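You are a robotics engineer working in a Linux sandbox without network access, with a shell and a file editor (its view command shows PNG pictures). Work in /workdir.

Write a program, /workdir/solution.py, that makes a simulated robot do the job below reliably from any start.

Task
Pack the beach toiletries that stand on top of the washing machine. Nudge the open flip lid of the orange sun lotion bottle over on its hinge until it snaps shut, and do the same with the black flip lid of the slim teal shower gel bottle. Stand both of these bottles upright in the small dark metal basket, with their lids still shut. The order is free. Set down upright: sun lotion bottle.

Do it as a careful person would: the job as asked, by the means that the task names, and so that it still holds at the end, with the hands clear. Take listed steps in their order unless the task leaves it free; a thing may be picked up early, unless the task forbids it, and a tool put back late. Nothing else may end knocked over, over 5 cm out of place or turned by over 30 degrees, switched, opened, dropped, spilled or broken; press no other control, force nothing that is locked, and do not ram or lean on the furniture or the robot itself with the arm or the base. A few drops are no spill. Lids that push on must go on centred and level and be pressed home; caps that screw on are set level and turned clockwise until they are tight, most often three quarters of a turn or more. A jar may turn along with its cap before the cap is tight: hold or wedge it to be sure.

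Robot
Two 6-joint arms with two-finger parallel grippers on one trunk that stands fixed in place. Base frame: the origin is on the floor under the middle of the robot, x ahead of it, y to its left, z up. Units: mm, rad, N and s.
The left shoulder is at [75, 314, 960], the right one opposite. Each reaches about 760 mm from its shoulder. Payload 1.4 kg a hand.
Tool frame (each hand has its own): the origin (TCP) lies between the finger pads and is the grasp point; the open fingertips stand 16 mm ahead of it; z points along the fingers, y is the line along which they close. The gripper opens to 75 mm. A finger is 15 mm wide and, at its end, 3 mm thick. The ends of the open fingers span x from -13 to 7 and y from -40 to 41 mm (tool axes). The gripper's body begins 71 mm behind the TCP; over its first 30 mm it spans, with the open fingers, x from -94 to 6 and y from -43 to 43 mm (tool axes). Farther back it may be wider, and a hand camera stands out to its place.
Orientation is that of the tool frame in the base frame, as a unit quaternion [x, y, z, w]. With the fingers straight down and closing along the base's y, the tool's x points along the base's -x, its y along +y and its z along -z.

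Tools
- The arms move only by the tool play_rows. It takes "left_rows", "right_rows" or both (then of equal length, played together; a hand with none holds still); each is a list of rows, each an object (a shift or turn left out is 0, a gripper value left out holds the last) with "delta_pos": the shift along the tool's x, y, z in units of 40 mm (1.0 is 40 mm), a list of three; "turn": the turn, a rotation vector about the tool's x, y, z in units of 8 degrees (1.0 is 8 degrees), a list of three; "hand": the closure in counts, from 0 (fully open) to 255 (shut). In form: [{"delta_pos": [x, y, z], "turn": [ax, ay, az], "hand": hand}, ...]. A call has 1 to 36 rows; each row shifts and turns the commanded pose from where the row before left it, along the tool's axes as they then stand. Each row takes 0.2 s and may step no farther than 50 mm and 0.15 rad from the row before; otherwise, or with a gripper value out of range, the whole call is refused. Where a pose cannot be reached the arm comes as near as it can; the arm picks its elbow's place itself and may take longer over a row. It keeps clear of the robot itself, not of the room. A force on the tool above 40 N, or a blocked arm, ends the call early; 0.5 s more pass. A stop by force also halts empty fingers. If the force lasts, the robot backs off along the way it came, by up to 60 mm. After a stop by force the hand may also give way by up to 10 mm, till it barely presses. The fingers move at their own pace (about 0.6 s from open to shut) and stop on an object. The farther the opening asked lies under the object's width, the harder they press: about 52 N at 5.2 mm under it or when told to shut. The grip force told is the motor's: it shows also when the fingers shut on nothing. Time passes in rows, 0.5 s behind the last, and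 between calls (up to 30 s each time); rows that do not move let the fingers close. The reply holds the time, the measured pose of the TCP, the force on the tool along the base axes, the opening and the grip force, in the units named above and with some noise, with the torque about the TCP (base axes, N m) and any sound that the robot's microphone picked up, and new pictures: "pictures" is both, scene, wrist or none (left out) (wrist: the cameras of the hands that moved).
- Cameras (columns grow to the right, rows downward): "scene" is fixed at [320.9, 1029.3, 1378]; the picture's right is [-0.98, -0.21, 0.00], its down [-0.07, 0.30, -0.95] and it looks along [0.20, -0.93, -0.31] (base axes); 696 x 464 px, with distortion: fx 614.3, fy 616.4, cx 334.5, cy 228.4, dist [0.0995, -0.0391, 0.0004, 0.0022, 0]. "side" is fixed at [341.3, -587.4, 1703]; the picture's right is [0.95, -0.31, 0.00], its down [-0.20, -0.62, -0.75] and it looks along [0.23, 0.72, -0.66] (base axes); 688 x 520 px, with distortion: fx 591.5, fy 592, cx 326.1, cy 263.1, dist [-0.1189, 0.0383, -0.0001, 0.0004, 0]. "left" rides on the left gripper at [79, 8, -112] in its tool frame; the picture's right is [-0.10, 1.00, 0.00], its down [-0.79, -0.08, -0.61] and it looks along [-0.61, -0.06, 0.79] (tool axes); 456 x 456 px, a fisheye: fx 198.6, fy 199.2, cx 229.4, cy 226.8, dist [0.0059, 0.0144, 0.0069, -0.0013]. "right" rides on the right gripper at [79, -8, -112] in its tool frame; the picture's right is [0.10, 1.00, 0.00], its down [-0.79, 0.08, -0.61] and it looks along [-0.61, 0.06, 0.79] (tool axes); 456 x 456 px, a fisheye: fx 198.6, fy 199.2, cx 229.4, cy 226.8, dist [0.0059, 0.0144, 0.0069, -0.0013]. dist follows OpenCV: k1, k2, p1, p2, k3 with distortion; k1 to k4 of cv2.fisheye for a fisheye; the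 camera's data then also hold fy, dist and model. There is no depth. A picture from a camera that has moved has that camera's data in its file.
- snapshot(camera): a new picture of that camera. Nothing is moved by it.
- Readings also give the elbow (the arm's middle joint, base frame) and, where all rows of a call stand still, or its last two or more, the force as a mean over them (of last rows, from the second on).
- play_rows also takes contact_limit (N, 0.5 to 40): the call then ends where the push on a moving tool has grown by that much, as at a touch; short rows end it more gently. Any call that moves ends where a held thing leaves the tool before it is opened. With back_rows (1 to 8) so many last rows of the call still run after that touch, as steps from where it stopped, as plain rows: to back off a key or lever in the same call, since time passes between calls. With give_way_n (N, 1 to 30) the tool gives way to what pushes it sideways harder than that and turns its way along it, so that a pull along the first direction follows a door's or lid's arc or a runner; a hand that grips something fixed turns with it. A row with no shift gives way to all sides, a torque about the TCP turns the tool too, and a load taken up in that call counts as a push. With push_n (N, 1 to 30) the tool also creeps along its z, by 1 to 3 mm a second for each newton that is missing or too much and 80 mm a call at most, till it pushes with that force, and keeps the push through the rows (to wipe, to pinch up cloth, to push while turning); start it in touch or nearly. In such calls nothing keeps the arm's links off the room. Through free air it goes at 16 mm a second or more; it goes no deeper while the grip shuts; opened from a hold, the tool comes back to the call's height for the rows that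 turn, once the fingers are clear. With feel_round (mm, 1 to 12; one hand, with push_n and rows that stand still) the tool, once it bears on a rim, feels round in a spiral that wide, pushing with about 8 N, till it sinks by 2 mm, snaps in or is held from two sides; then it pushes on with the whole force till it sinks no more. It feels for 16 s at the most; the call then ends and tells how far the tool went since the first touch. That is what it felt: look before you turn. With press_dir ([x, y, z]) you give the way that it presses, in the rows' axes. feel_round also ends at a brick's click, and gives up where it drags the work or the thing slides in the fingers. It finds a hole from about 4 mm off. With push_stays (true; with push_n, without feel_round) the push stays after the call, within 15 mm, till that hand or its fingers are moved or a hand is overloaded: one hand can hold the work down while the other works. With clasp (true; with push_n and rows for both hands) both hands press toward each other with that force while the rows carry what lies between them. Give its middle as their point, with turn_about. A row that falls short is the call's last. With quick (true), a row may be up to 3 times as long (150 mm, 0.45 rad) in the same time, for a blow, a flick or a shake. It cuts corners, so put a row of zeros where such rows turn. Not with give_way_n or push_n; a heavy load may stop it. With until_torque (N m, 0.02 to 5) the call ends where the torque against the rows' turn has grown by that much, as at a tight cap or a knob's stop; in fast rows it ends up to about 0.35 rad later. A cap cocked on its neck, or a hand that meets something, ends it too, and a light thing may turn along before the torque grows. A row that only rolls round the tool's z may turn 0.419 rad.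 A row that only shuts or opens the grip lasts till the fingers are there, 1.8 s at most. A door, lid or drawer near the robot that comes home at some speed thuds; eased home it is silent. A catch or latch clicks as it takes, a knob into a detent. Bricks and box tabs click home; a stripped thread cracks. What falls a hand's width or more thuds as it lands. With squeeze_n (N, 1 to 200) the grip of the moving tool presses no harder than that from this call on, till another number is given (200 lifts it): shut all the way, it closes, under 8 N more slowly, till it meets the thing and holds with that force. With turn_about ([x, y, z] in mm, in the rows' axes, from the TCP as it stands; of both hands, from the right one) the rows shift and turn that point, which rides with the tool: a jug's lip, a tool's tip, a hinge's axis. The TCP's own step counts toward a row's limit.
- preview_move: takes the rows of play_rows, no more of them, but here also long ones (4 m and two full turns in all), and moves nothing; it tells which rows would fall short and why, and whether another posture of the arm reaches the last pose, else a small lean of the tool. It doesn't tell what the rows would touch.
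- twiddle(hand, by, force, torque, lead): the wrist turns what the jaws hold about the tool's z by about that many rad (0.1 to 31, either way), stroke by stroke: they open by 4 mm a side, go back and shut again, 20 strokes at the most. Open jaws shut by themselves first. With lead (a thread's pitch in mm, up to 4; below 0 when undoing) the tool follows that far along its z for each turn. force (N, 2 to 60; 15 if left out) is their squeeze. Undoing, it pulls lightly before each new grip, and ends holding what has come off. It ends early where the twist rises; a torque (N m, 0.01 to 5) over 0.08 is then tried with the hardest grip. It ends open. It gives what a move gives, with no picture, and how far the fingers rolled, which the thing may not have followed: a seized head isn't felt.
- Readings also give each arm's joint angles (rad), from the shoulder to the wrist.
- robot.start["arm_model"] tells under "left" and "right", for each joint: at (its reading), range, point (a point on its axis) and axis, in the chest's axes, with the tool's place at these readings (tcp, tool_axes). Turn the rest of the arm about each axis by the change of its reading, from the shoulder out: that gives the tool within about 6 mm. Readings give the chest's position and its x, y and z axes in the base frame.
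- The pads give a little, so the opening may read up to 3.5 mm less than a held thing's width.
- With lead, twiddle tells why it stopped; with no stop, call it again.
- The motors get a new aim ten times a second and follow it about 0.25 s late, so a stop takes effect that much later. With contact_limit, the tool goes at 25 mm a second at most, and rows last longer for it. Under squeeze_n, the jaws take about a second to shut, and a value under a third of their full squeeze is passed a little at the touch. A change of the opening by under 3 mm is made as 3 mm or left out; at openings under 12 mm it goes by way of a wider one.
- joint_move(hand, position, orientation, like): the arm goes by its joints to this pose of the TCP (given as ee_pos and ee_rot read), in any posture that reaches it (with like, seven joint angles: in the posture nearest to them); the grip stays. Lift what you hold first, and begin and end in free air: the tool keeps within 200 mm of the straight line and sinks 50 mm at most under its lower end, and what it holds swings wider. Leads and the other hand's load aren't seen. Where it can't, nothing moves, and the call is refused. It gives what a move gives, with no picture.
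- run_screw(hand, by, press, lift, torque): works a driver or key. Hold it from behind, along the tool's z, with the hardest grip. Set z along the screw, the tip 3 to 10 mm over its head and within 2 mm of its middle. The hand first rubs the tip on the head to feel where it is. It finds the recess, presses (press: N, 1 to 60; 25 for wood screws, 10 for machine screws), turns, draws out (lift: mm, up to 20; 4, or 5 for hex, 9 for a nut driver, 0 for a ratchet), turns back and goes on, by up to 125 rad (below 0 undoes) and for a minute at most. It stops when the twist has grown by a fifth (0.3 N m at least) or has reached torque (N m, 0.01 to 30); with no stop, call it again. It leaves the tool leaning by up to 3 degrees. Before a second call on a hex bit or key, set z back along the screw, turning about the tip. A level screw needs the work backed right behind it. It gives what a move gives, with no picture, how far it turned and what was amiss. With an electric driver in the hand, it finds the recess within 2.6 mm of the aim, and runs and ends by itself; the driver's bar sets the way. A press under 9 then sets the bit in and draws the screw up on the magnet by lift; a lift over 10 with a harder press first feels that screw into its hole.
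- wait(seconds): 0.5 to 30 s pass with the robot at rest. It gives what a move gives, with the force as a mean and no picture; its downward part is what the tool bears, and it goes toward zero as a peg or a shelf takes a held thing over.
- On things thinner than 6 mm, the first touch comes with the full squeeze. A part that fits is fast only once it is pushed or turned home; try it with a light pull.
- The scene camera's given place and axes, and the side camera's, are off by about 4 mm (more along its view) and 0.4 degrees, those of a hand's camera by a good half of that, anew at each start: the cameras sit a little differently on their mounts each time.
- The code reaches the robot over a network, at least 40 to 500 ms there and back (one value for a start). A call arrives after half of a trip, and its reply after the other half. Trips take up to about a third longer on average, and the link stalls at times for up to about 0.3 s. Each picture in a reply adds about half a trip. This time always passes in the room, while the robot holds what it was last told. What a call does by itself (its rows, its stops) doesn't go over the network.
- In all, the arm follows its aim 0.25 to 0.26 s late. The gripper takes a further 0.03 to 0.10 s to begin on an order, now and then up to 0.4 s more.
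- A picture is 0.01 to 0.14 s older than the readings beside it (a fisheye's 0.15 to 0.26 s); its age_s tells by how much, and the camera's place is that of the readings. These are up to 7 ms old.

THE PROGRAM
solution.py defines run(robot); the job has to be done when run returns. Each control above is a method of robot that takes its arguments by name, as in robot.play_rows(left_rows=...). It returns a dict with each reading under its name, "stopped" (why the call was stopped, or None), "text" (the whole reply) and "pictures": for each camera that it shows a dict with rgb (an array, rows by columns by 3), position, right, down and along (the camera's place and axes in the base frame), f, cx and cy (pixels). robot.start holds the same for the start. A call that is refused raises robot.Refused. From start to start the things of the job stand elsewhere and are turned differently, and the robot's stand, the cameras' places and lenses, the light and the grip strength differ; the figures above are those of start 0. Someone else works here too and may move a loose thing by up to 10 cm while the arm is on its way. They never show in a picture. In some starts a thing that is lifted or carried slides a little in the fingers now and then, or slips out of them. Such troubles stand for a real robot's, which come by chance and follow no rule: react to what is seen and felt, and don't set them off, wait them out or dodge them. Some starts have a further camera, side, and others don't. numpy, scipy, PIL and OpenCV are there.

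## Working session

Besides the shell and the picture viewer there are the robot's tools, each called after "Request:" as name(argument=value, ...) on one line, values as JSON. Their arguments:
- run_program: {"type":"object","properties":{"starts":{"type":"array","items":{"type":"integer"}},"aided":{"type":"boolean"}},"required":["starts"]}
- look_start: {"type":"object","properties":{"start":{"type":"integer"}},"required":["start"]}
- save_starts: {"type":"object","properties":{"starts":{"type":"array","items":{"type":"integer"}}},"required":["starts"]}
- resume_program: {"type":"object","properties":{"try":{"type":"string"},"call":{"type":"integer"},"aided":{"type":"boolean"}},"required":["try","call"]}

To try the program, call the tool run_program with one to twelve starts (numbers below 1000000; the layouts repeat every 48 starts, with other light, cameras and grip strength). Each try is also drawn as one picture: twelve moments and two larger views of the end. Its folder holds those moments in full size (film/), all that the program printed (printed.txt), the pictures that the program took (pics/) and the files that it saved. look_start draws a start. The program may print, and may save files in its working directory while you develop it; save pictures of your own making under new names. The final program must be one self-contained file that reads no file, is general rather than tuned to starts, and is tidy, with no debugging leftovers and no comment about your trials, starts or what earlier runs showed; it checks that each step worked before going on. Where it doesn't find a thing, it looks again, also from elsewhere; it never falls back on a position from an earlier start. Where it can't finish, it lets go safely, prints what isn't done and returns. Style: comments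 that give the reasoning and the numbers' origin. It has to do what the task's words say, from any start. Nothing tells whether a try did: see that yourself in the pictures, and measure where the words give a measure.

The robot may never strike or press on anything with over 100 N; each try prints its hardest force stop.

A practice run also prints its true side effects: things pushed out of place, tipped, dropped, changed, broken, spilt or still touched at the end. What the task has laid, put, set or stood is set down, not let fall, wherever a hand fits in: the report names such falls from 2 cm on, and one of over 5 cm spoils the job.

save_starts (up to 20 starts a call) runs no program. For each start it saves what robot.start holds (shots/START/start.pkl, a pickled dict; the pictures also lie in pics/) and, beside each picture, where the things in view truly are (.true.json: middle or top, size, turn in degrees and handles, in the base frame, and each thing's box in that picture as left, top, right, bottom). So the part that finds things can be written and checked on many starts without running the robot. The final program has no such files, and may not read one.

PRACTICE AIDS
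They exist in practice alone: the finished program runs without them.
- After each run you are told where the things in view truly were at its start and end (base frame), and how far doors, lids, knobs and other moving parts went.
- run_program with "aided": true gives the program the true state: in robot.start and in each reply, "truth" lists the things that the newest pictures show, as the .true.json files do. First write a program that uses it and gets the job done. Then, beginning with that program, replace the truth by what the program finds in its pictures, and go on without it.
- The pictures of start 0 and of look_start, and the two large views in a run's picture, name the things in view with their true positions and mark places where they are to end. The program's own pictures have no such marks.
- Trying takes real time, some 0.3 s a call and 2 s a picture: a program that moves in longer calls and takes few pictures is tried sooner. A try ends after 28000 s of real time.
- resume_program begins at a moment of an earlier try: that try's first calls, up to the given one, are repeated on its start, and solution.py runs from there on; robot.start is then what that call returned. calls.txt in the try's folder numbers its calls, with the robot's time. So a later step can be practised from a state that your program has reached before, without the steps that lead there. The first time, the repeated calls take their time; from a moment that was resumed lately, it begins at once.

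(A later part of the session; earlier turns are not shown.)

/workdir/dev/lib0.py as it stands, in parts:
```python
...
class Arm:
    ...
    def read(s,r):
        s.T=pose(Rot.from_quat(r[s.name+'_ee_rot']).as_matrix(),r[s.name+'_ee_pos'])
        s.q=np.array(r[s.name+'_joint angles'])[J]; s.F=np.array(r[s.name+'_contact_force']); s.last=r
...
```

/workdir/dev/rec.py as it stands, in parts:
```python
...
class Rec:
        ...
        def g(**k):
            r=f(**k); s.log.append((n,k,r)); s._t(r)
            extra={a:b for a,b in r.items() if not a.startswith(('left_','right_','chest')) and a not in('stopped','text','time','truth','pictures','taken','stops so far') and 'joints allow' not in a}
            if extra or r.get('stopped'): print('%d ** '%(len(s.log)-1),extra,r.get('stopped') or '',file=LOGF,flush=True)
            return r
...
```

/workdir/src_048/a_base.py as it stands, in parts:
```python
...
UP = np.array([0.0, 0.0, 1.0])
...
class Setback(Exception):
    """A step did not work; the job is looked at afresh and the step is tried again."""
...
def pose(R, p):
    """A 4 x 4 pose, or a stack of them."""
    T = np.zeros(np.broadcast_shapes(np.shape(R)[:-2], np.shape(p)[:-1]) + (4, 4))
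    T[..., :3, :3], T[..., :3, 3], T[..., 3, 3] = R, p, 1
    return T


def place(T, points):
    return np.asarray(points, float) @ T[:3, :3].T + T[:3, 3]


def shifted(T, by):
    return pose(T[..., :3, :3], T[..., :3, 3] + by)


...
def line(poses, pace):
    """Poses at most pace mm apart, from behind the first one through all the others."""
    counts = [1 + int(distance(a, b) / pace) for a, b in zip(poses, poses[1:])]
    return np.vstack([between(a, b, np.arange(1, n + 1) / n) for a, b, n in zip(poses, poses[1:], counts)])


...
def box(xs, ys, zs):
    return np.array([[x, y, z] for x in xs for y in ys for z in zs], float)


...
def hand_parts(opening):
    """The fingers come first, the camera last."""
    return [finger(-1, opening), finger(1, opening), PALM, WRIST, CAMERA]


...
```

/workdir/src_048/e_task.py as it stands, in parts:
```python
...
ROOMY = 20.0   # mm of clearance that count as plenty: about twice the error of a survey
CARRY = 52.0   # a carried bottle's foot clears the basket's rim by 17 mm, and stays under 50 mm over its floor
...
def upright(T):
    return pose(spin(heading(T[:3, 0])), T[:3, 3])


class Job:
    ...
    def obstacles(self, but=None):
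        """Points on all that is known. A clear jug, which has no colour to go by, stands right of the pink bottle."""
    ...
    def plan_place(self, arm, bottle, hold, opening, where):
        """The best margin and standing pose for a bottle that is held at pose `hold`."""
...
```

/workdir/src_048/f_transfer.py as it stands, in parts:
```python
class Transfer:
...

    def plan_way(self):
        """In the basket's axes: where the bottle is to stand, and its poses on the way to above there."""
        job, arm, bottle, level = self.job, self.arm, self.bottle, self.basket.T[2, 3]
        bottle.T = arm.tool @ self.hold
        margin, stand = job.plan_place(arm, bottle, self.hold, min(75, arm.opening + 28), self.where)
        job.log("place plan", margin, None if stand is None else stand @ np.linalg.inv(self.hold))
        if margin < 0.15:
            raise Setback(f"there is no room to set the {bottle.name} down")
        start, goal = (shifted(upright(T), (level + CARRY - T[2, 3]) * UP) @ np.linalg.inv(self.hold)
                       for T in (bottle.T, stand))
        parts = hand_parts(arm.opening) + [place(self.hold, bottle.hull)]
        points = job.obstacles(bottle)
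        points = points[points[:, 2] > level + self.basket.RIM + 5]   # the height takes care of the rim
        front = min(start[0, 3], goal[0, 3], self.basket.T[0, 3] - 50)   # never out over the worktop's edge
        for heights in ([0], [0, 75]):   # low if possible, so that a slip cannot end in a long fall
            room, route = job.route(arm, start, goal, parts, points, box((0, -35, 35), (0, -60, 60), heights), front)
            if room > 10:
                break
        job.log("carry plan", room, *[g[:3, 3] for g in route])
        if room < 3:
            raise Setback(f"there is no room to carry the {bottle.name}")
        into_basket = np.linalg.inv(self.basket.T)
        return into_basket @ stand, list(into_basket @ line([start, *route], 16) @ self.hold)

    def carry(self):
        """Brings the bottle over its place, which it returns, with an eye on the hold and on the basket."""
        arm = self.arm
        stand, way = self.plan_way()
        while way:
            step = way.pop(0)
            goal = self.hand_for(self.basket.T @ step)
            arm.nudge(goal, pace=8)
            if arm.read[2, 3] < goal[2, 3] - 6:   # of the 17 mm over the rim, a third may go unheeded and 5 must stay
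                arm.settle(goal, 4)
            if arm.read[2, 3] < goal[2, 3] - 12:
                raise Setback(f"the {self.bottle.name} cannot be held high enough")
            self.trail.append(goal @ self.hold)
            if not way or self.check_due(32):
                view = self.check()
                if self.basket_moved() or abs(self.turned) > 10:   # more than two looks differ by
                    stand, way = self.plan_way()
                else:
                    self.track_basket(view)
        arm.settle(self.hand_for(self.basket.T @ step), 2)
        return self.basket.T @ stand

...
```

```bash
cd /workdir; cat src/e_task.py
```

```text
# ------------------------------------------------------------------ the job

# Where the hands look from: x, y (to the hand's own side), z, yaw (inward) and pitch. Short of the worktop
# and some 80 mm above the tallest bottle, so that they can be taken before anything is known.
LOOKOUTS = [(400, 260, 1135, 20, 35), (400, 170, 1160, 5, 38), (400, 380, 1140, 35, 35)]
ROOMY = 20.0   # mm of clearance that count as plenty: about twice the error of a survey
CARRY = 52.0   # a carried bottle's foot clears the basket's rim by 17 mm, and stays under 50 mm over its floor
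GRIP = 123.0   # just under both bottles' shoulders; the fingers then pass over the basket's handle


def back(goals, by):
    """Tool poses drawn back along their fingers."""
    return shifted(goals, -by * goals[..., :3, 2])


def worth(margin):
    """What a margin adds to a plan's merit: the last bit of room matters little, the first much."""
    return -2 * (1 - margin) ** 2


def upright(T):
    return pose(spin(heading(T[:3, 0])), T[:3, 3])


class Job:
    """What is known of the things, and the steps that are planned from it.

    A plan's margin is the least of its room in reach and in clearance: 1 is plenty, 0 is none. Under
    0.15 (3 mm, as good as a close look is) it is not carried out. The other terms of a merit are
    preferences, scaled so that they decide only between plans that have room.
    """

    def __init__(self, robot):
        self.robot = robot
        self.arms = [Arm(robot, "left"), Arm(robot, "right")]
        self.bottles, self.basket, self.neighbours = toiletries(), Basket(), detergents()
        self.tried = []       # the steps begun so far
        self.missed = set()   # which arm has not found which thing where a survey had it

    # -------------------------------------------------------------- looking

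    def go_to_lookout(self, x, y, z, yaw, pitch):
        for arm in self.arms:
            self.travel(arm, pose(aim(-yaw * arm.side, pitch), [x, y * arm.side, z]))
            # Empty and so near the body, a hand rests within 8 mm of its command; more means the robot changed that.
            if distance(arm.command, arm.read) > 8:
                arm.command = arm.read.copy()

    def fixed_views(self):
        return [View(self.robot.snapshot(camera=name)["pictures"][name])
                for name in ("scene", "side") if name in self.robot.start["pictures"]]

    def survey(self):
        """Finds everything from both hands and the fixed cameras, from other places if need be."""
        missing = [self.basket, *self.bottles]
        for lookout in LOOKOUTS:
            self.go_to_lookout(*lookout)
            views = [arm.look() for arm in self.arms] + self.fixed_views()
            for bottle in self.neighbours:
                foot, score = bottle.guess(views)
                if score > 0.6:   # most of one view's worth
                    bottle.T = fit(bottle, pose(np.eye(3), foot), views, [25, 25, 3, 0.3, 0.3, 0.3])[0]
            missing = [thing for thing in missing if not self.find(thing, views)]
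            if not missing:
                break
        self.go_to_lookout(*LOOKOUTS[0])
        if self.basket in missing:
            raise Setback("the basket is not in sight")
        for bottle in self.bottles:
            if bottle in missing:
                bottle.T = None
            bottle.packed = bottle.T is not None and bottle.erect and self.basket.holds(bottle.T[:3, 3])

    def find(self, thing, views):
        """Whether two views, and one of the hands', have the thing's outline; by chance up to a quarter has edges."""
        T, own, shares = thing.find(views)
        self.log("basket" if thing is self.basket else "survey", thing, T, shares, views, own)
        if np.sort(shares)[-2:].mean() < 0.38 or shares[:2].max() < 0.25:
            return False
        thing.T = upright(T)
        if thing in self.bottles:
            # An open lid matches along over half of its outline, the background of a shut one along a quarter.
            thing.shut = thing.shut and thing.openness(views, own) < 0.45
            # A bottle rights itself from up to 8 degrees, so one that rests against something leans by more.
            thing.erect = lean(fit(thing, T, views, [3, 3, 3, 5, 5, 3])[0]) < 7
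            self.log("erect", lean(fit(thing, T, views, [3, 3, 3, 5, 5, 3])[0]), thing.openness(views, own))
        return True

    def observe(self, arm, thing, doubt):
        """Measures a standing thing anew from the hand that is to work there; a survey may be 14 mm off for it.

        A larger miss voids the plan, as the thing may have been moved. One that comes again after a
        new survey may be this arm's own error, so the thing is then also sought twice as widely.
        """
        view = arm.look()
        for reach in (doubt, 2 * doubt) if (arm, thing) in self.missed else (doubt,):
            T, there = thing.refind(view, reach)
            self.log("observe" if thing is not self.basket else "basket", thing, T, [there if thing is self.basket else thing.match(view, T)], [view], [T])
            if there and np.linalg.norm((T - thing.T)[:2, 3]) < 14 + reach:
                self.relocate(thing, T)
                return
        self.missed.add((arm, thing))
        raise Setback(f"the {thing.name} is not where it was")

    def relocate(self, thing, T):
        """Takes a thing's new pose; what stands in the basket goes along with it."""
        for bottle in self.bottles:
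            if thing is self.basket and bottle.packed:
                bottle.T = upright(T) @ np.linalg.inv(thing.T) @ bottle.T
        thing.T = upright(T)

    # -------------------------------------------------------------- planning

    def obstacles(self, but=None):
        """Points on all that is known. A clear jug, which has no colour to go by, stands right of the pink bottle."""
        things = [t for t in (self.basket, *self.bottles, *self.neighbours) if t is not but and t.T is not None]
        points = [np.zeros((1, 3))] + [place(thing.T, thing.skin) for thing in things]
        pink = self.neighbours[1].T
        if pink is not None:
            points.append(pink[:3, 3] + box([5], range(-260, -109, 25), range(30, 151, 30)))
        return np.vstack(points)

    def margins(self, arm, goals, parts, but=None):
        """For each row of poses up to 1: the least room to spare, in reach and clearance."""
        flat = goals.reshape(-1, 4, 4)
        margins = np.minimum(arm.ease(flat), gaps(flat, parts, self.obstacles(but)) / ROOMY)
        return margins.reshape(goals.shape[:-2]).min(-1)

    def headings(self, arm, point, step):
        """Up to 60 degrees off straight; right of the basket never from the right, where the laundry stands."""
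        beside_laundry = point[1] < self.basket.T[1, 3] - 80
        return arm.radial(point) + np.arange(-60, 11 if beside_laundry else 61, step)

    @staticmethod
    def route(arm, start, goal, parts, points, detours, front=0):
        """The least clearance and the way to a goal, straight or by one more pose, that keeps best clear.

        Every 18 mm of a way cost a little, and the square of what they lack of ample clearance.
        """
        def rate(routes):
            ways = [line([start, *route], 18) for route in routes]
            every, ends = np.vstack(ways), np.cumsum([len(way) for way in ways])[:-1]
            room = np.where(arm.ease(every) < 0.1, -100, gaps(every, parts, points))
            return [((np.maximum(0, 1.3 * ROOMY - part) ** 2).sum() + 3 * len(part), part.min(), route)
                    for part, route in zip(np.split(room, ends), routes)]

        rated = rate([[goal]])
        if rated[0][1] < 1.3 * ROOMY:
            vias = [shifted(via, by) for via in between(start, goal, [0, 0.5, 1]) for by in detours]
            vias += [pose(turned[:3, :3], [a[0, 3], b[1, 3], goal[2, 3]])
                     for a, b in ((start, goal), (goal, start)) for turned in (start, goal)]
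            rated += rate([[via, goal] for via in vias if via[0, 3] >= front])
        return min(rated, key=lambda item: item[0])[1:]

    def travel(self, arm, goal):
        """Moves an empty hand; detours lead back toward the robot, aside and up."""
        if distance(arm.tool, goal) > 30:
            detours = box((0, -50, -110), (0, -70, 70), (0, 70, 130))
            _, route = self.route(arm, arm.tool, goal, hand_parts(arm.opening), self.obstacles(), detours)
            self.log("travel", _, len(route))
            arm.move(*route)

    # -------------------------------------------------------------- shutting a lid

    @staticmethod
    def over_lid(bottle, yaw, pad, y, z, slope):
        """The tool's pose with the pad at (0, y, z) from the cap's top, sloping up toward the lid's lip.

        The pad is the spot of the shut fingers' underside (x = 7 in tool axes) that presses. The fingers
        lie almost level, so the lid slides along a flat face.
        """
        R = rot(-bottle.T[:3, 0] * np.radians(slope)) @ aim(yaw, 3)
        return pose(R, place(bottle.T, [0, y, bottle.height + z]) - R @ pad)

    @staticmethod
    def standoff(arm, bottle, yaw):
        """Well short of the bottle, with all of it in view. A pitched hand turns less far aside."""
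        yaw = 0.6 * yaw + 0.4 * arm.radial(bottle.T[:3, 3])
        return pose(aim(yaw, 20), bottle.T[:3, 3] + spin(yaw) @ [-110, 0, bottle.height + 50])

    def plan_press(self, arm, bottle):
        """Margin, lever, heading and pad that give the weak wrist a short lever; the front pad reaches farther."""
        options = []
        for pad, cost in ((np.array([7.0, 0, -28]), 0), (np.array([7.0, 0, -14]), 0.25)):
            yaws = self.headings(arm, bottle.T[:3, 3], 5)
            goals = np.array([[self.standoff(arm, bottle, yaw)]
                              + [self.over_lid(bottle, yaw, pad, *spot)
                                 for spot in ((18, 55, 6), (18, 35, 6), (-12, 8, -3))] for yaw in yaws])
            margins = self.margins(arm, goals, hand_parts(0), bottle)
            levers = np.abs(arm.levers(arm.solve(arm.as_read(goals[:, -1]))[0], pad, -UP)[:, 3:]).max(1)
            options += [(2 * worth(margin) - lever / 200 - cost, margin, lever, yaw, pad)
                        for margin, lever, yaw in zip(margins, levers, yaws)]
        return max(options, key=lambda option: option[0])[1:]

    def shut_lid(self, arm, bottle):
        """Folds the lid down with the flat underside of the shut fingers, then presses it home."""
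        margin, lever, yaw, pad = self.plan_press(arm, bottle)
        self.log("press plan", margin, lever, yaw - arm.radial(bottle.T[:3, 3]), pad[2])
        # At full stretch, or where a long lever has let the wrist give way, the bottle is first fetched nearer.
        if not bottle.packed and not bottle.fetched and (margin < 0.4 or (bottle.presses and lever > 135)):
            Transfer(self, arm, bottle, self.nearer).run()
            bottle.fetched = True
            return
        if margin < 0.15:
            raise Setback(f"there is no room to press the lid of the {bottle.name}")
        arm.grip(0)
        self.travel(arm, self.standoff(arm, bottle, yaw))
        self.observe(arm, bottle, 12)
        hover = self.over_lid(bottle, yaw, pad, 18, 55, 6)   # the open lid stands about 28 mm tall, at y = 18
        arm.move(hover, pace=15)
        arm.settle(hover, 3)
        self.observe(arm, bottle, 8)
        arm.settle(self.over_lid(bottle, yaw, pad, 18, 40, 6))
        arm.heard = ""
        bottle.presses += 1
        try:
            # Down and toward the lip at 45 degrees, which turns the lid without pushing the bottle over.
            for share in np.linspace(0, 1, 8)[1:]:
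                arm.nudge(self.over_lid(bottle, yaw, pad, 18 - 30 * share, 40 - 29 * share, 6 - 9 * share))
            self.press(arm, bottle, pad)
        finally:
            bottle.shut = "click" in arm.heard
            # Straight up till the readings say so, or the pad would drag the bottle over; then also back,
            # since an arm that is nearly straight cannot rise far.
            arm.settle(shifted(arm.tool, 16 * UP), 5)
            arm.nudge(shifted(back(arm.tool, 25), 20 * UP), self.standoff(arm, bottle, yaw), pace=10)
        if not bottle.shut:
            raise Setback(f"the lid of the {bottle.name} did not click")

    def press(self, arm, bottle, pad):
        """Presses harder and harder until the lid clicks: square to the pad, and so toward the middle of the foot.

        The joints are springs, so a force is a lead of each joint's aim. A lasting lead of 80 mm counts
        as a blocked arm; so 55 mm at most keep the lid down, and the firmer presses are short ones on top,
        up to the 40 N that a lid may take. Between presses the hand is brought back over the spot it touched.

        Where the robot stops a press, it resets the command to the loaded pose, which no reading tells. One
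        more press would then push askew and tip the bottle, so the firmer ones are left to the next try.
        """
        touch, unloaded = arm.read.copy(), arm.command.copy()
        aims, push = arm.solve(unloaded[None])[0], 0.05 * bottle.T[:3, 1] - UP
        with contextlib.suppress(Setback):
            for force in (2, 2, 2, 1, 6, 11, *(firm for firm in (16, 21, 26, 32) if firm > bottle.withstood), 40):
                miss = arm.miss(touch[None], arm.read[None])[0]
                self.log("press", force, miss, aims[0] - arm.joints)
                # The pad reaches 12 mm to either side of the lip; 18 mm further down it would be below the lid.
                if "click" in arm.heard or np.linalg.norm(miss[:2]) > 8 or miss[2] > 18:
                    break
                miss[2] = 0
                aims = aims + 0.4 * np.linalg.solve(arm.forward(arm.joints[None])[1][0], miss)
                lead = arm.levers(arm.joints[None], pad, force * push) / arm.STIFFNESS
                if force <= 2 and distance(arm.forward(aims + lead)[0][0], arm.read) < 55:
                    aims = aims + lead
                arm.drive(arm.forward(aims)[0], 10)
                if force > 2:   # no aim leads its joint by over 30 degrees, which is 5 N m in the wrist
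                    share = min(1, (0.52 - np.abs(aims - arm.joints).max()) / np.abs(lead).max())
                    bottle.withstood = max(bottle.withstood, share * force)
                    arm.follow(arm.forward(aims + share * np.c_[[0.4, 0.8, 1, 0.8, 0.4, 0, 0]] * lead)[0], quick=True)
        arm.drive([shifted(unloaded, 15 * UP)], 12)

    # -------------------------------------------------------------- moving a bottle

    def in_basket(self, arm, bottle):
        """Spots on the basket's floor and their merits.

        Each bottle keeps to the side it comes from, at least 25 and best 55 mm from the middle or from
        the other bottle, so that no hand has to reach past a standing bottle.
        """
        basket = self.basket
        spots = place(basket.T, box(np.arange(-50, 51, 10), np.arange(-72, 73, 6), [basket.FLOOR]))
        others = [other.T[1, 3] for other in self.bottles if other.packed and other is not bottle]
        aside = arm.side * (spots[:, 1] - (others[0] if others else basket.T[1, 3]))
        return spots, np.minimum(aside, 55) / 90 + np.minimum(aside - 25, 0) / 20

    def nearer(self, arm, bottle):
        """Spots on the worktop and their merits, the nearer the better.

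        The worktop is known to be there as far forward as anything stands on it. 45 mm from the basket
        leave 11 mm beside the bottle's widest side.
        """
        front = min(place(self.basket.T, self.basket.tray)[:, 0].min() + 70,
                    *(other.T[0, 3] for other in self.bottles if other.T is not None))
        x, y, z = bottle.T[:3, 3]
        spots = box(np.arange(front, x + 1, 15), y - arm.side * np.arange(0, 61, 15), [z])
        spots = spots[(np.abs(place(np.linalg.inv(self.basket.T), spots)[:, :2]) > self.basket.HALF + 45).any(1)]
        return spots, -np.linalg.norm(spots - arm.pivots[1], axis=1) / 100

    def plan_place(self, arm, bottle, hold, opening, where):
        """The best margin and standing pose for a bottle that is held at pose `hold`."""
        spots, merits = where(arm, bottle)
        if not len(spots):
            return -1, None
        yaws = self.headings(arm, spots.mean(0), 10)
        turns = np.array([spin(yaw - heading(hold[2, :2])) for yaw in yaws])
        stands = pose(turns[:, None], spots).reshape(-1, 4, 4)
        merits = (merits - np.abs(yaws - arm.radial(spots.mean(0)))[:, None] / 400).ravel()
        room = np.minimum(gaps(stands, [bottle.hull], self.obstacles(bottle)) / (0.8 * ROOMY), 1.5)
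        short_list = np.argsort(-merits - worth(np.minimum(room, 1)))[:900]   # the arm's part is slow to reckon
        stands, merits, room = stands[short_list], merits[short_list], room[short_list]
        goals = stands @ np.linalg.inv(hold)
        ways = np.stack([goals, back(goals, 35), back(goals, 70), shifted(goals, CARRY * UP)], 1)
        margins = np.minimum(self.margins(arm, ways, hand_parts(opening), bottle), room)
        best = np.argmax(worth(margins) + 0.1 * room + merits)
        return margins[best], stands[best]

    @staticmethod
    def grasp_pose(bottle, yaw, pitch):
        """The bottle's axis lies 6 mm behind the TCP, so that the fingertips reach round an oval."""
        return pose(aim(yaw, pitch), bottle.T[:3, 3] + spin(yaw) @ [6, 0, GRIP])

    def plan_grasp(self, arm, bottle, where):
        """Margin, heading and pitch that take a bottle most nearly by its flat sides, and let it be set down."""
        options = []
        yaws = self.headings(arm, bottle.T[:3, 3], 5)
        askew = np.abs((yaws - heading(bottle.T[:3, 0]) + 90) % 180 - 90)
        for pitch, cost in ((20, 0), (8, 0.1)):   # pitched, the camera clears the basket; flat, it reaches farther
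            goals = np.array([self.grasp_pose(bottle, yaw, pitch) for yaw in yaws])
            ways = np.stack([goals, back(goals, 60), back(goals, 120), shifted(goals, CARRY * UP)], 1)
            margins = self.margins(arm, ways, hand_parts(75), bottle)
            best = np.argmax(worth(margins) - askew / 150)
            hold = np.linalg.inv(goals[best]) @ bottle.T
            margin = min(margins[best], self.plan_place(arm, bottle, hold, 60, where)[0])
            options.append((worth(margin) - askew[best] / 150 - cost, margin, yaws[best], pitch))
        return max(options, key=lambda option: option[0])[1:]

    def inspect_basket(self, arm):
        """The readings' errors change with posture, so the hand measures the basket from close by."""
        middle = self.basket.T[:3, 3]
        yaw = arm.radial(middle)
        goals = np.array([pose(aim(yaw, pitch), middle + spin(yaw) @ [-short, 0, height])
                          for short in (130, 160, 190, 220) for height, pitch in ((215, 35), (195, 25))])
        margins = self.margins(arm, goals[:, None], hand_parts(arm.opening))
        self.travel(arm, goals[np.argmax(np.minimum(margins, 0.6))])
        self.observe(arm, self.basket, 14)

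    # -------------------------------------------------------------- the whole

    def next_step(self):
        """Lids first, while the bottles stand free; then the side with the narrow compartment is filled first.

        A bottle is the task of the arm on its side of the basket. After five tries a step lets the others
        go first, as they may make room for it; after nine it is given up.
        """
        left, right = self.arms
        pairs = [(left if bottle.T[1, 3] > self.basket.T[1, 3] else right, bottle)
                 for bottle in self.bottles if bottle.T is not None]
        steps = [(self.shut_lid, arm, bottle) for arm, bottle in pairs if not bottle.shut and bottle.presses < 5]
        pairs.sort(key=lambda pair: pair[0].side * self.basket.T[1, 1])
        steps += [(self.pack, arm, bottle) for arm, bottle in pairs if not bottle.packed]
        steps = [step for step in steps if self.tried.count(step) < 9]
        return min(steps, key=lambda step: self.tried.count(step) // 5, default=None)

    def pack(self, arm, bottle):
        Transfer(self, arm, bottle, self.in_basket).run()

    def work(self):
        for arm in self.arms:   # up and in first: the hands begin low, in front of the machine
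            x, y, _ = arm.read[:3, 3]
            with contextlib.suppress(Setback):
                arm.move(pose(arm.tool[:3, :3], [min(x, 330), y / 2 + 150 * arm.side, 980]))
        for _ in range(40):   # four steps of nine tries, and a few surveys to spare
            try:
                self.survey()
                step = self.next_step()
                if step is None:
                    break
                self.tried.append(step)
                step[0](*step[1:])
            except Setback as setback:
                self.log("setback plan", str(setback))
                print(f"Setback: {setback}.")

    def report(self):
        undone = [f"the lid of the {bottle.name} is not known to be shut" for bottle in self.bottles if not bottle.shut]
        undone += [f"the {bottle.name} does not stand in the basket" for bottle in self.bottles if not bottle.packed]
        print("Not done: " + "; ".join(undone) + "." if undone else "Done: both bottles stand shut in the basket.")
```

```bash
cd /workdir; grep -n "plan" runs/048_start128/detail.txt | cut -c1-260 | head -80; ls runs/048_start128; ls runs | tail -20
```

```text
8:10 press plan 0.89 117.45 -60.0 -28.0
23:51 setback plan the lid of the sun lotion bottle did not click
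31:59 press plan 1.0 128.6 55.0 -28.0
50:105 press plan 1.0 123.88 -55.0 -28.0
72:151 grasp plan 0.95 50.0 8
87:197 place plan 0.77 [724.0, 9.0, 991.0] yaw -7
88:197 carry plan 27.52 [730.53, 164.09, 1038.93] [723.57, 9.13, 1038.93]
124:267 grasp plan 0.8 -20.0 8
137:316 place plan 0.84 [633.0, -50.0, 970.0] yaw 74
138:316 carry plan 2.22 [647.25, -153.32, 1093.43] [632.96, -50.38, 1018.43]
139:316 trouble plan there is no room to carry the shower gel bottle
151:336 setback plan there is no room to carry the shower gel bottle
160:348 grasp plan 0.8 -10.0 8
173:396 place plan 0.78 [633.0, -48.0, 969.0] yaw 74
174:396 carry plan -1.78 [665.45, -150.16, 1091.62] [633.33, -48.23, 1016.62]
175:396 trouble plan there is no room to carry the shower gel bottle
187:416 setback plan there is no room to carry the shower gel bottle
196:428 grasp plan 0.8 -10.0 8
209:473 place plan 0.76 [634.0, -49.0, 966.0] yaw 74
210:473 carry plan -2.39 [667.3, -150.77, 1089.34] [633.62, -48.86, 1014.34]
211:473 trouble plan there is no room to carry the shower gel bottle
224:494 setback plan there is no room to carry the shower gel bottle
233:506 grasp plan 0.8 -5.0 8
244:549 place plan 0.75 [634.0, -48.0, 967.0] yaw 74
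245:549 carry plan -2.64 [668.57, -151.02, 1090.41] [633.93, -48.47, 1015.41]
246:549 trouble plan there is no room to carry the shower gel bottle
258:569 setback plan there is no room to carry the shower gel bottle
267:581 grasp plan 0.8 -5.0 8
278:623 place plan 0.65 [719.0, -60.0, 965.0] yaw 44
279:623 carry plan 20.31 [747.47, -156.69, 1012.72] [719.37, -59.75, 1012.72]
calls.txt
dbg00.jpg
dbg01.jpg
dbg02.jpg
dbg03.jpg
dbg04.jpg
dbg05.jpg
dbg06.jpg
dbg07.jpg
dbg08.jpg
dbg09.jpg
dbg10.jpg
dbg11.jpg
dbg12.jpg
dbg13.jpg
dbg14.jpg
dbg15.jpg
dbg16.jpg
dbg17.jpg
dbg18.jpg
dbg19.jpg
dbg20.jpg
dbg21.jpg
dbg22.jpg
dbg23.jpg
dbg24.jpg
dbg25.jpg
dbg26.jpg
dbg27.jpg
dbg28.jpg
dbg29.jpg
dbg30.jpg
dbg31.jpg
dbg32.jpg
dbg33.jpg
dbg34.jpg
dbg35.jpg
dbg36.jpg
dbg37.jpg
dbg38.jpg
dbg39.jpg
dbg40.jpg
dbg41.jpg
dbg42.jpg
dbg43.jpg
dbg44.jpg
dbg45.jpg
dbg46.jpg
dbg47.jpg
dbg48.jpg
dbg49.jpg
dbg50.jpg
dbg51.jpg
dbg52.jpg
dbg53.jpg
dbg54.jpg
dbg55.jpg
dbg56.jpg
dbg57.jpg
dbg58.jpg
dbg59.jpg
dbg60.jpg
dbg61.jpg
dbg62.jpg
dbg63.jpg
dbg64.jpg
dbg65.jpg
detail.txt
film
film.png
log.pkl
pics
printed.txt
solution.py
045_start128
045_start130
045_start24
045_start34
045_start98
046_start128
047_start102
047_start104
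047_start105
047_start128
047_start130
047_start24
047_start3
047_start98
048_start128
048_start130
048_start24
048_start3
048_start34
048_start82
```

```bash
cd /workdir; sed -n 112,160p runs/048_start128/detail.txt | cut -c1-230; cat src/d_arm.py; cat mkfinal.py fin_tail.py mk.sh
```

```text
246 lower -0.64
247 lower -0.84
250 turned 0.43
250 hold sun [718.0, 7.0, 870.0] sh [0.93, 0.92] err [-6.0, 0.0, 16.0] yaw -1 lean 0.8 true tilt 1 foot 854.0 lid 0.0 w27.0 g126 dbg19
255 travel 34.79 1
262 basket bas [685.0, -20.0, 850.0] sh [0.74, 0.58, 0.59, 0.38] err [0.0, 1.0] yaw -0
262 survey sun [724.0, 6.0, 851.0] sh [0.67, 0.74, 0.58, 0.55] err [-2.0, 0.0, -3.0] yaw 1 lean 0.2 true tilt 0 foot 854.0 lid -0.0 lidm [[0.07, 0.06, 0.1, 0.21], [0.05, 0.07, 0.06, 0.27]]
262 erect 0.38 0.11
262 survey sho [651.0, -142.0, 849.0] sh [0.49, 0.66, 0.33, 0.56] err [-2.0, -1.0, -1.0] yaw -0 lean 0.2 true tilt 0 foot 850.0 lid -0.0 lidm [[0.34, 0.02, 0.19, 0.26], [0.19, 0.15, 0.07, 0.08]]
262 erect 0.6 0.2
264 travel 70.77 1
267 basket bas [691.0, -22.0, 842.0] sh [1.0] err [6.0, -1.0] yaw -0
267 grasp plan 0.8 -20.0 8
268 travel 44.85 1
271 observe sho [669.0, -141.0, 839.0] sh [0.73] err [16.0, -0.0, -11.0] yaw 0 lean 0.2 true tilt 0 foot 850.0 lid -0.0 dbg20
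276 observe sho [665.0, -144.0, 841.0] sh [0.71] err [12.0, -3.0, -9.0] yaw 0 lean 0.2 true tilt 0 foot 850.0 lid -0.0 dbg21
283 observe sho [662.0, -144.0, 842.0] sh [0.62] err [9.0, -3.0, -8.0] yaw 0 lean 0.1 true tilt 0 foot 850.0 lid -0.0 dbg22
290 watch [0.86] [0.86] 0.38
291 gripped 29.9
293 turned -1.68
293 hold sho [661.0, -144.0, 844.0] sh [1.0, 0.68] err [10.0, -4.0, -6.0] yaw -1 lean 1.2 true tilt 0 foot 850.0 lid -0.0 w29.9 g121 dbg23
309 turned 0.95
309 hold sho [657.0, -133.0, 864.0] sh [0.97, 0.71] err [9.0, -1.0, -5.0] yaw -0 lean 2.5 true tilt 0 foot 869.0 lid -0.0 w29.9 g122 dbg24
314 turned -0.17
314 hold sho [659.0, -133.0, 892.0] sh [0.96, 0.71] err [10.0, -2.0, -6.0] yaw 0 lean 1.9 true tilt 2 foot 897.0 lid -0.0 w29.9 g122 dbg25
316 place plan 0.84 [633.0, -50.0, 970.0] yaw 74
316 carry plan 2.22 [647.25, -153.32, 1093.43] [632.96, -50.38, 1018.43]
316 trouble plan there is no room to carry the shower gel bottle
318 turned -0.07
318 hold sho [660.0, -135.0, 896.0] sh [0.99, 0.71] err [11.0, -2.0, -6.0] yaw -0 lean 0.7 true tilt 3 foot 900.0 lid -0.0 w29.9 g123 dbg26
323 turned -0.36
323 hold sho [661.0, -135.0, 856.0] sh [0.96, 0.71] err [12.0, -1.0, -6.0] yaw -1 lean 0.8 true tilt 4 foot 860.0 lid -0.0 w29.9 g122 dbg27
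324 lower 4.85
325 lower 0.65
326 lower 1.05
327 lower 1.15
328 lower 0.65
331 turned 0.49
331 hold sho [665.0, -131.0, 845.0] sh [0.94, 0.68] err [13.0, -3.0, -7.0] yaw 1 lean 0.9 true tilt 4 foot 850.0 lid -0.0 w29.8 g123 dbg28
336 setback plan there is no room to carry the shower gel bottle
336 travel 39.99 1
343 basket bas [685.0, -20.0, 850.0] sh [0.78, 0.61, 0.58, 0.4] err [0.0, 1.0] yaw -0
343 survey sun [724.0, 7.0, 851.0] sh [0.51, 0.55, 0.59, 0.54] err [-2.0, 1.0, -3.0] yaw 1 lean 0.2 true tilt 0 foot 854.0 lid -0.0 lidm [[0.14, 0.15, 0.11, 0.25], [0.03, 0.08, 0.13, 0.3]]
343 erect 0.42 0.16
343 survey sho [660.0, -130.0, 849.0] sh [0.48, 0.53, 0.3, 0.57] err [-1.0, -1.0, -1.0] yaw 0 lean 0.2 true tilt 0 foot 850.0 lid -0.0 lidm [[0.1, 0.02, 0.08, 0.21], [0.2, 0.14, 0.11, 0.06]]
343 erect 0.62 0.1
345 travel 50.97 1
348 basket bas [691.0, -22.0, 843.0] sh [1.0] err [6.0, -1.0] yaw -0
348 grasp plan 0.8 -10.0 8


# ------------------------------------------------------------------ the arms

class Arm:
    """One arm. Goals are true tool axes with TCP positions as the motors read them.

    The readings are some degrees and millimetres off. Each look measures the turn (`twist`), and
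    things are measured from this hand's camera, so that the shift drops out.
    """

    JOINTS = [0, 1, 3, 4, 5, 6]   # the third of the seven readings is a fixed dummy
    STRAIGHT = 0.38               # the least bend of the elbow that the robot accepts, with a little to spare
    # N mm for each radian that a joint trails its aim: the torque it reports, over its lag.
    STIFFNESS = np.array([80e3, 80e3, 80e3, 10e3, 10e3, 10e3])

    def __init__(self, robot, name):
        self.robot, self.name, self.side = robot, name, 1 if name == "left" else -1
        model, chest = robot.start["arm_model"][name], np.array(robot.start["chest position"])
        self.zero, self.limits, self.axes, self.pivots = (
            np.array(model[key], float)[self.JOINTS] for key in ("at", "range", "axis", "point"))
        self.axes, self.pivots = unit(self.axes), self.pivots + chest
        self.limits[2, 0] = self.STRAIGHT
        self.zero_tool = pose(squared(model["tool_axes"]), model["tcp"] + chest)
        self.twist, self.heard = np.eye(3), ""
        self.note(robot.start)
        self.command = self.read.copy()

    def note(self, reply):
        def get(key):
            return np.array(reply[f"{self.name}_{key}"], float)

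        self.read = pose(Rotation.from_quat(get("ee_rot")).as_matrix(), get("ee_pos"))
        self.joints, self.opening = get("joint angles")[self.JOINTS], float(get("gripper_width"))
        self.heard += str(reply.get("heard", ""))

    @property
    def tool(self):
        return pose(self.read[:3, :3] @ self.twist, self.read[:3, 3])

    def as_read(self, goal):
        return pose(goal[..., :3, :3] @ self.twist.T, goal[..., :3, 3])

    def radial(self, point):
        """The heading from the shoulder to a point."""
        return heading(point - self.pivots[0])

    def forward(self, joints):
        """Tool poses and Jacobians for rows of joint angles; a radian counts like 200 mm."""
        R, p, axes, pivots = np.tile(np.eye(3), (len(joints), 1, 1)), 0, [], []
        for axis, pivot, turn in zip(self.axes, self.pivots, (joints - self.zero).T):
            axes.append(R @ axis)
            pivots.append(R @ pivot + p)
            R = R @ rot(turn[:, None] * axis)
            p = pivots[-1] - R @ pivot
        T, axes = pose(R, p) @ self.zero_tool, np.array(axes)
        return T, np.dstack([np.cross(axes, T[:, :3, 3] - pivots), 200 * axes]).transpose(1, 2, 0)

    @staticmethod
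    def miss(wanted, T):
        return np.hstack([wanted[:, :3, 3] - T[:, :3, 3],
                          200 * rotvec(wanted[:, :3, :3] @ np.swapaxes(T[:, :3, :3], 1, 2))])

    def solve(self, commands):
        """Joint angles for a stack of poses, and whether each is reached: damped steps from an elbow-up posture."""
        joints = np.tile([0, 0.6, 1.4, -0.5, np.pi / 2, 0], (len(commands), 1))
        for _ in range(20):
            T, J = self.forward(joints)
            miss, Jt = self.miss(commands, T), np.swapaxes(J, 1, 2)
            step = np.linalg.solve(Jt @ J + 9 * np.eye(6), Jt @ miss[..., None])[..., 0]
            step /= np.maximum(1, np.abs(step).max(1, keepdims=True) / 0.5)
            joints = np.clip(joints + step, self.limits[:, 0] + 0.02, self.limits[:, 1] - 0.02)
        return joints, np.linalg.norm(miss, axis=1) < 0.5

    def ease(self, goals):
        """For each goal up to 1: the room left for corrections, in reach and at the joints' stops.

        0.2 rad is twice the readings' error. The elbow wants more, as it adds little reach when nearly straight.
        """
        joints, reached = self.solve(self.as_read(goals))
        room = np.minimum(joints - self.limits[:, 0], self.limits[:, 1] - joints)
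        return np.where(reached, np.minimum((room / [0.2, 0.2, 0.45, 0.2, 0.2, 0.2]).min(1), 1), -1)

    def levers(self, joints, point, push):
        """The torque in each joint for a push (N, base axes) at a point of the tool."""
        T, J = self.forward(joints)
        wrench = np.hstack([np.tile(push, (len(T), 1)), np.cross(T[:, :3, :3] @ point, push) / 200])
        return (wrench[:, None] @ J)[:, 0]

    def play(self, rows, **options):
        try:
            reply = self.robot.play_rows(**{f"{self.name}_rows": rows}, **options)
        except self.robot.Refused as refusal:
            raise Setback(f"the {self.name} arm refused a move: {refusal}")
        self.note(reply)
        if reply["stopped"]:
            self.command = self.read.copy()
            raise Setback(f"the {self.name} arm was {reply['stopped'].split(';')[0]}")

    def follow(self, commands, **options):
        """One row for each commanded pose, in the robot's units of 40 mm and 8 degrees, 36 to a call.

        Rows are relative, and the robot shortens those that are out of reach; the commanded pose
        would then be unknown, so they are brought within reach here.
        """
        joints, reached = self.solve(commands)
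        nearest = np.where(reached[:, None, None], commands, self.forward(joints)[0])
        if max(map(distance, commands, nearest)) > 30:   # more than a lead against sag and friction explains
            raise Setback(f"the {self.name} arm cannot reach that far")
        for first in range(0, len(nearest), 36):
            batch = nearest[first:first + 36]
            steps = np.linalg.inv([self.command, *batch[:-1]]) @ batch
            self.play([{"delta_pos": (step[:3, 3] / 40).tolist(),
                        "turn": (np.degrees(rotvec(step[:3, :3])) / 8).tolist()} for step in steps], **options)
            self.command = batch[-1]

    def drive(self, commands, pace):
        """Takes the commanded pose through these, pace mm a row."""
        self.follow(line([self.command, *commands], pace))

    def move(self, *goals, pace=25):
        self.drive([self.as_read(goal) for goal in goals], pace)

    def nudge(self, *goals, gain=1.0, pace=6):
        """Like move, but keeps the command as far ahead of the tool as it is now, against friction and sag."""
        lead = np.linalg.inv(self.read) @ self.command
        self.drive([between(self.read, self.as_read(goal), gain) @ lead for goal in goals], pace)

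    def settle(self, goal, within=1.5):
        """Corrects three quarters of the miss at a time, since a joint that breaks free overshoots."""
        for _ in range(6):
            if distance(goal, self.tool) < 3 * within and np.linalg.norm((goal - self.tool)[:3, 3]) < within:
                break
            self.nudge(goal, gain=0.75)

    def grip(self, opening, **options):
        self.play([{"hand": int(round(255 * (1 - opening / 75)))}], **options)

    def look(self):
        """A picture from this hand's camera with its true pose. The pause outlasts the picture's age of 0.26 s."""
        self.note(self.robot.wait(seconds=0.5))
        view = View(self.robot.snapshot(camera=self.name)["pictures"][self.name])
        mount = np.linalg.inv(self.read) @ pose(view.R, view.pos)
        view = view.without(place(self.read, part) for part in hand_parts(self.opening)[:4])
        view.R = true_axes(view, [view.R, self.tool[:3, :3] @ mount[:3, :3]])
        self.twist = self.read[:3, :3].T @ view.R @ mount[:3, :3].T
        view.pos = place(self.tool, mount[:3, 3])
        return view
import glob,re
s=''.join(open(f).read() for f in sorted(glob.glob('/workdir/src/[a-z]*.py')))+open('/workdir/fin_tail.py').read()
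s=''.join(l for l in s.splitlines(True) if not re.match(r'\s*(self\.job|self|job)\.log\(',l))
open('/workdir/solution.py','w').write(s)
compile(s,'solution.py','exec')
for i,l in enumerate(s.splitlines(),1):
    if len(l)>120: print(i,len(l),l)
print(len(s.splitlines()),'lines')


def run(robot):
    job = Job(robot)
    job.work()
    job.report()
#!/bin/sh
cd /workdir; cat src/[a-z]*.py dev/rec.py dev/run1.py > solution.py; python3 -m py_compile solution.py
```

View /workdir/runs/048_start128/film.png

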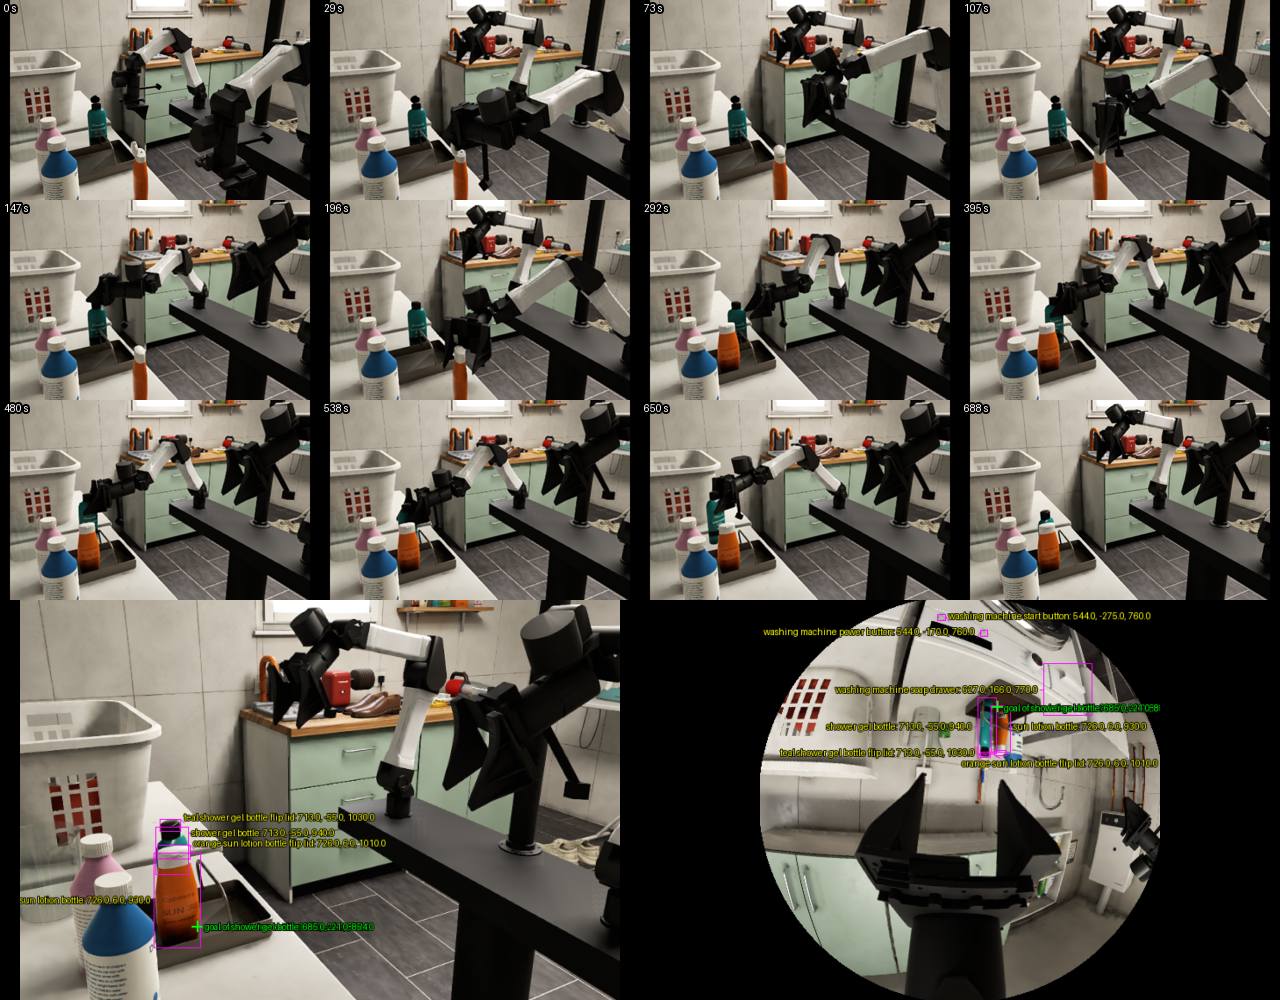

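```bash
cd /workdir; python3 - <<'E'
import re
p='src/f_transfer.py'; s=open(p).read()
a=s.index('    def plan_way(self):'); b=s.index('    def carry(self):')
s=s[:a]+'''    def way_to(self, stand):
        """The least clearance, and the bottle's poses, on the way to above a standing pose."""
        job, arm, bottle, level = self.job, self.arm, self.bottle, self.basket.T[2, 3]
        start, goal = (shifted(upright(T), (level + CARRY - T[2, 3]) * UP) @ np.linalg.inv(self.hold)
                       for T in (bottle.T, stand))
        parts = hand_parts(arm.opening) + [place(self.hold, bottle.hull)]
        points = job.obstacles(bottle)
        points = points[points[:, 2] > level + self.basket.RIM + 5]   # the height takes care of the rim
        front = min(start[0, 3], goal[0, 3], self.basket.T[0, 3] - 50)   # never out over the worktop's edge
        for heights in ([0], [0, 75]):   # low if possible, so that a slip cannot end in a long fall
            room, route = job.route(arm, start, goal, parts, points, box((0, -35, 35), (0, -60, 60), heights), front)
            if room > ROOMY / 2:
                break
        job.log("carry plan", room, *[g[:3, 3] for g in route])
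        return room, line([start, *route], 16) @ self.hold

    def plan_way(self):
        """In the basket's axes: where the bottle is to stand, and its poses on the way to above there.

        Where the way to the best spot is tight, spots at least half a bottle's width from it are tried too.
        """
        job, arm, bottle, plans = self.job, self.arm, self.bottle, []
        bottle.T = arm.tool @ self.hold
        spots, merits = self.where(arm, bottle)
        for _ in range(4):
            margin, stand = job.plan_place(arm, bottle, self.hold, min(75, arm.opening + 28), spots, merits)
            job.log("place plan", margin, None if stand is None else stand @ np.linalg.inv(self.hold))
            if margin < 0.15:
                break
            room, way = self.way_to(stand)
            plans.append((min(margin, room / ROOMY), stand, way))
            if room / ROOMY > min(margin, 0.4):
                break
            elsewhere = np.linalg.norm(spots - stand[:3, 3], axis=1) > 30
            spots, merits = spots[elsewhere], merits[elsewhere]
        margin, stand, way = max(plans, key=lambda plan: plan[0], default=(0, None, None))
        if margin < 0.15:
            raise Setback(f"there is no room to carry the {bottle.name} and set it down")
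        into_basket = np.linalg.inv(self.basket.T)
        return into_basket @ stand, list(into_basket @ way)

'''+s[b:]
open(p,'w').write(s)
p='src/e_task.py'; s=open(p).read()
s=s.replace('''    def plan_place(self, arm, bottle, hold, opening, where):
        """The best margin and standing pose for a bottle that is held at pose `hold`."""
        spots, merits = where(arm, bottle)
''','''    def plan_place(self, arm, bottle, hold, opening, spots, merits):
        """The best margin and standing pose, on one of these spots, for a bottle that is held at pose `hold`."""
''')
s=s.replace("self.plan_place(arm, bottle, hold, 60, where)[0]","self.plan_place(arm, bottle, hold, 60, *where(arm, bottle))[0]")
open(p,'w').write(s)
E
grep -n "plan_place" src/*.py dev/rec.py dev/run1.py; ./mk.sh
```

```text
src/e_task.py:290:    def plan_place(self, arm, bottle, hold, opening, spots, merits):
src/e_task.py:323:            margin = min(margins[best], self.plan_place(arm, bottle, hold, 60, *where(arm, bottle))[0])
src/f_transfer.py:171:            margin, stand = job.plan_place(arm, bottle, self.hold, min(75, arm.opening + 28), spots, merits)
```

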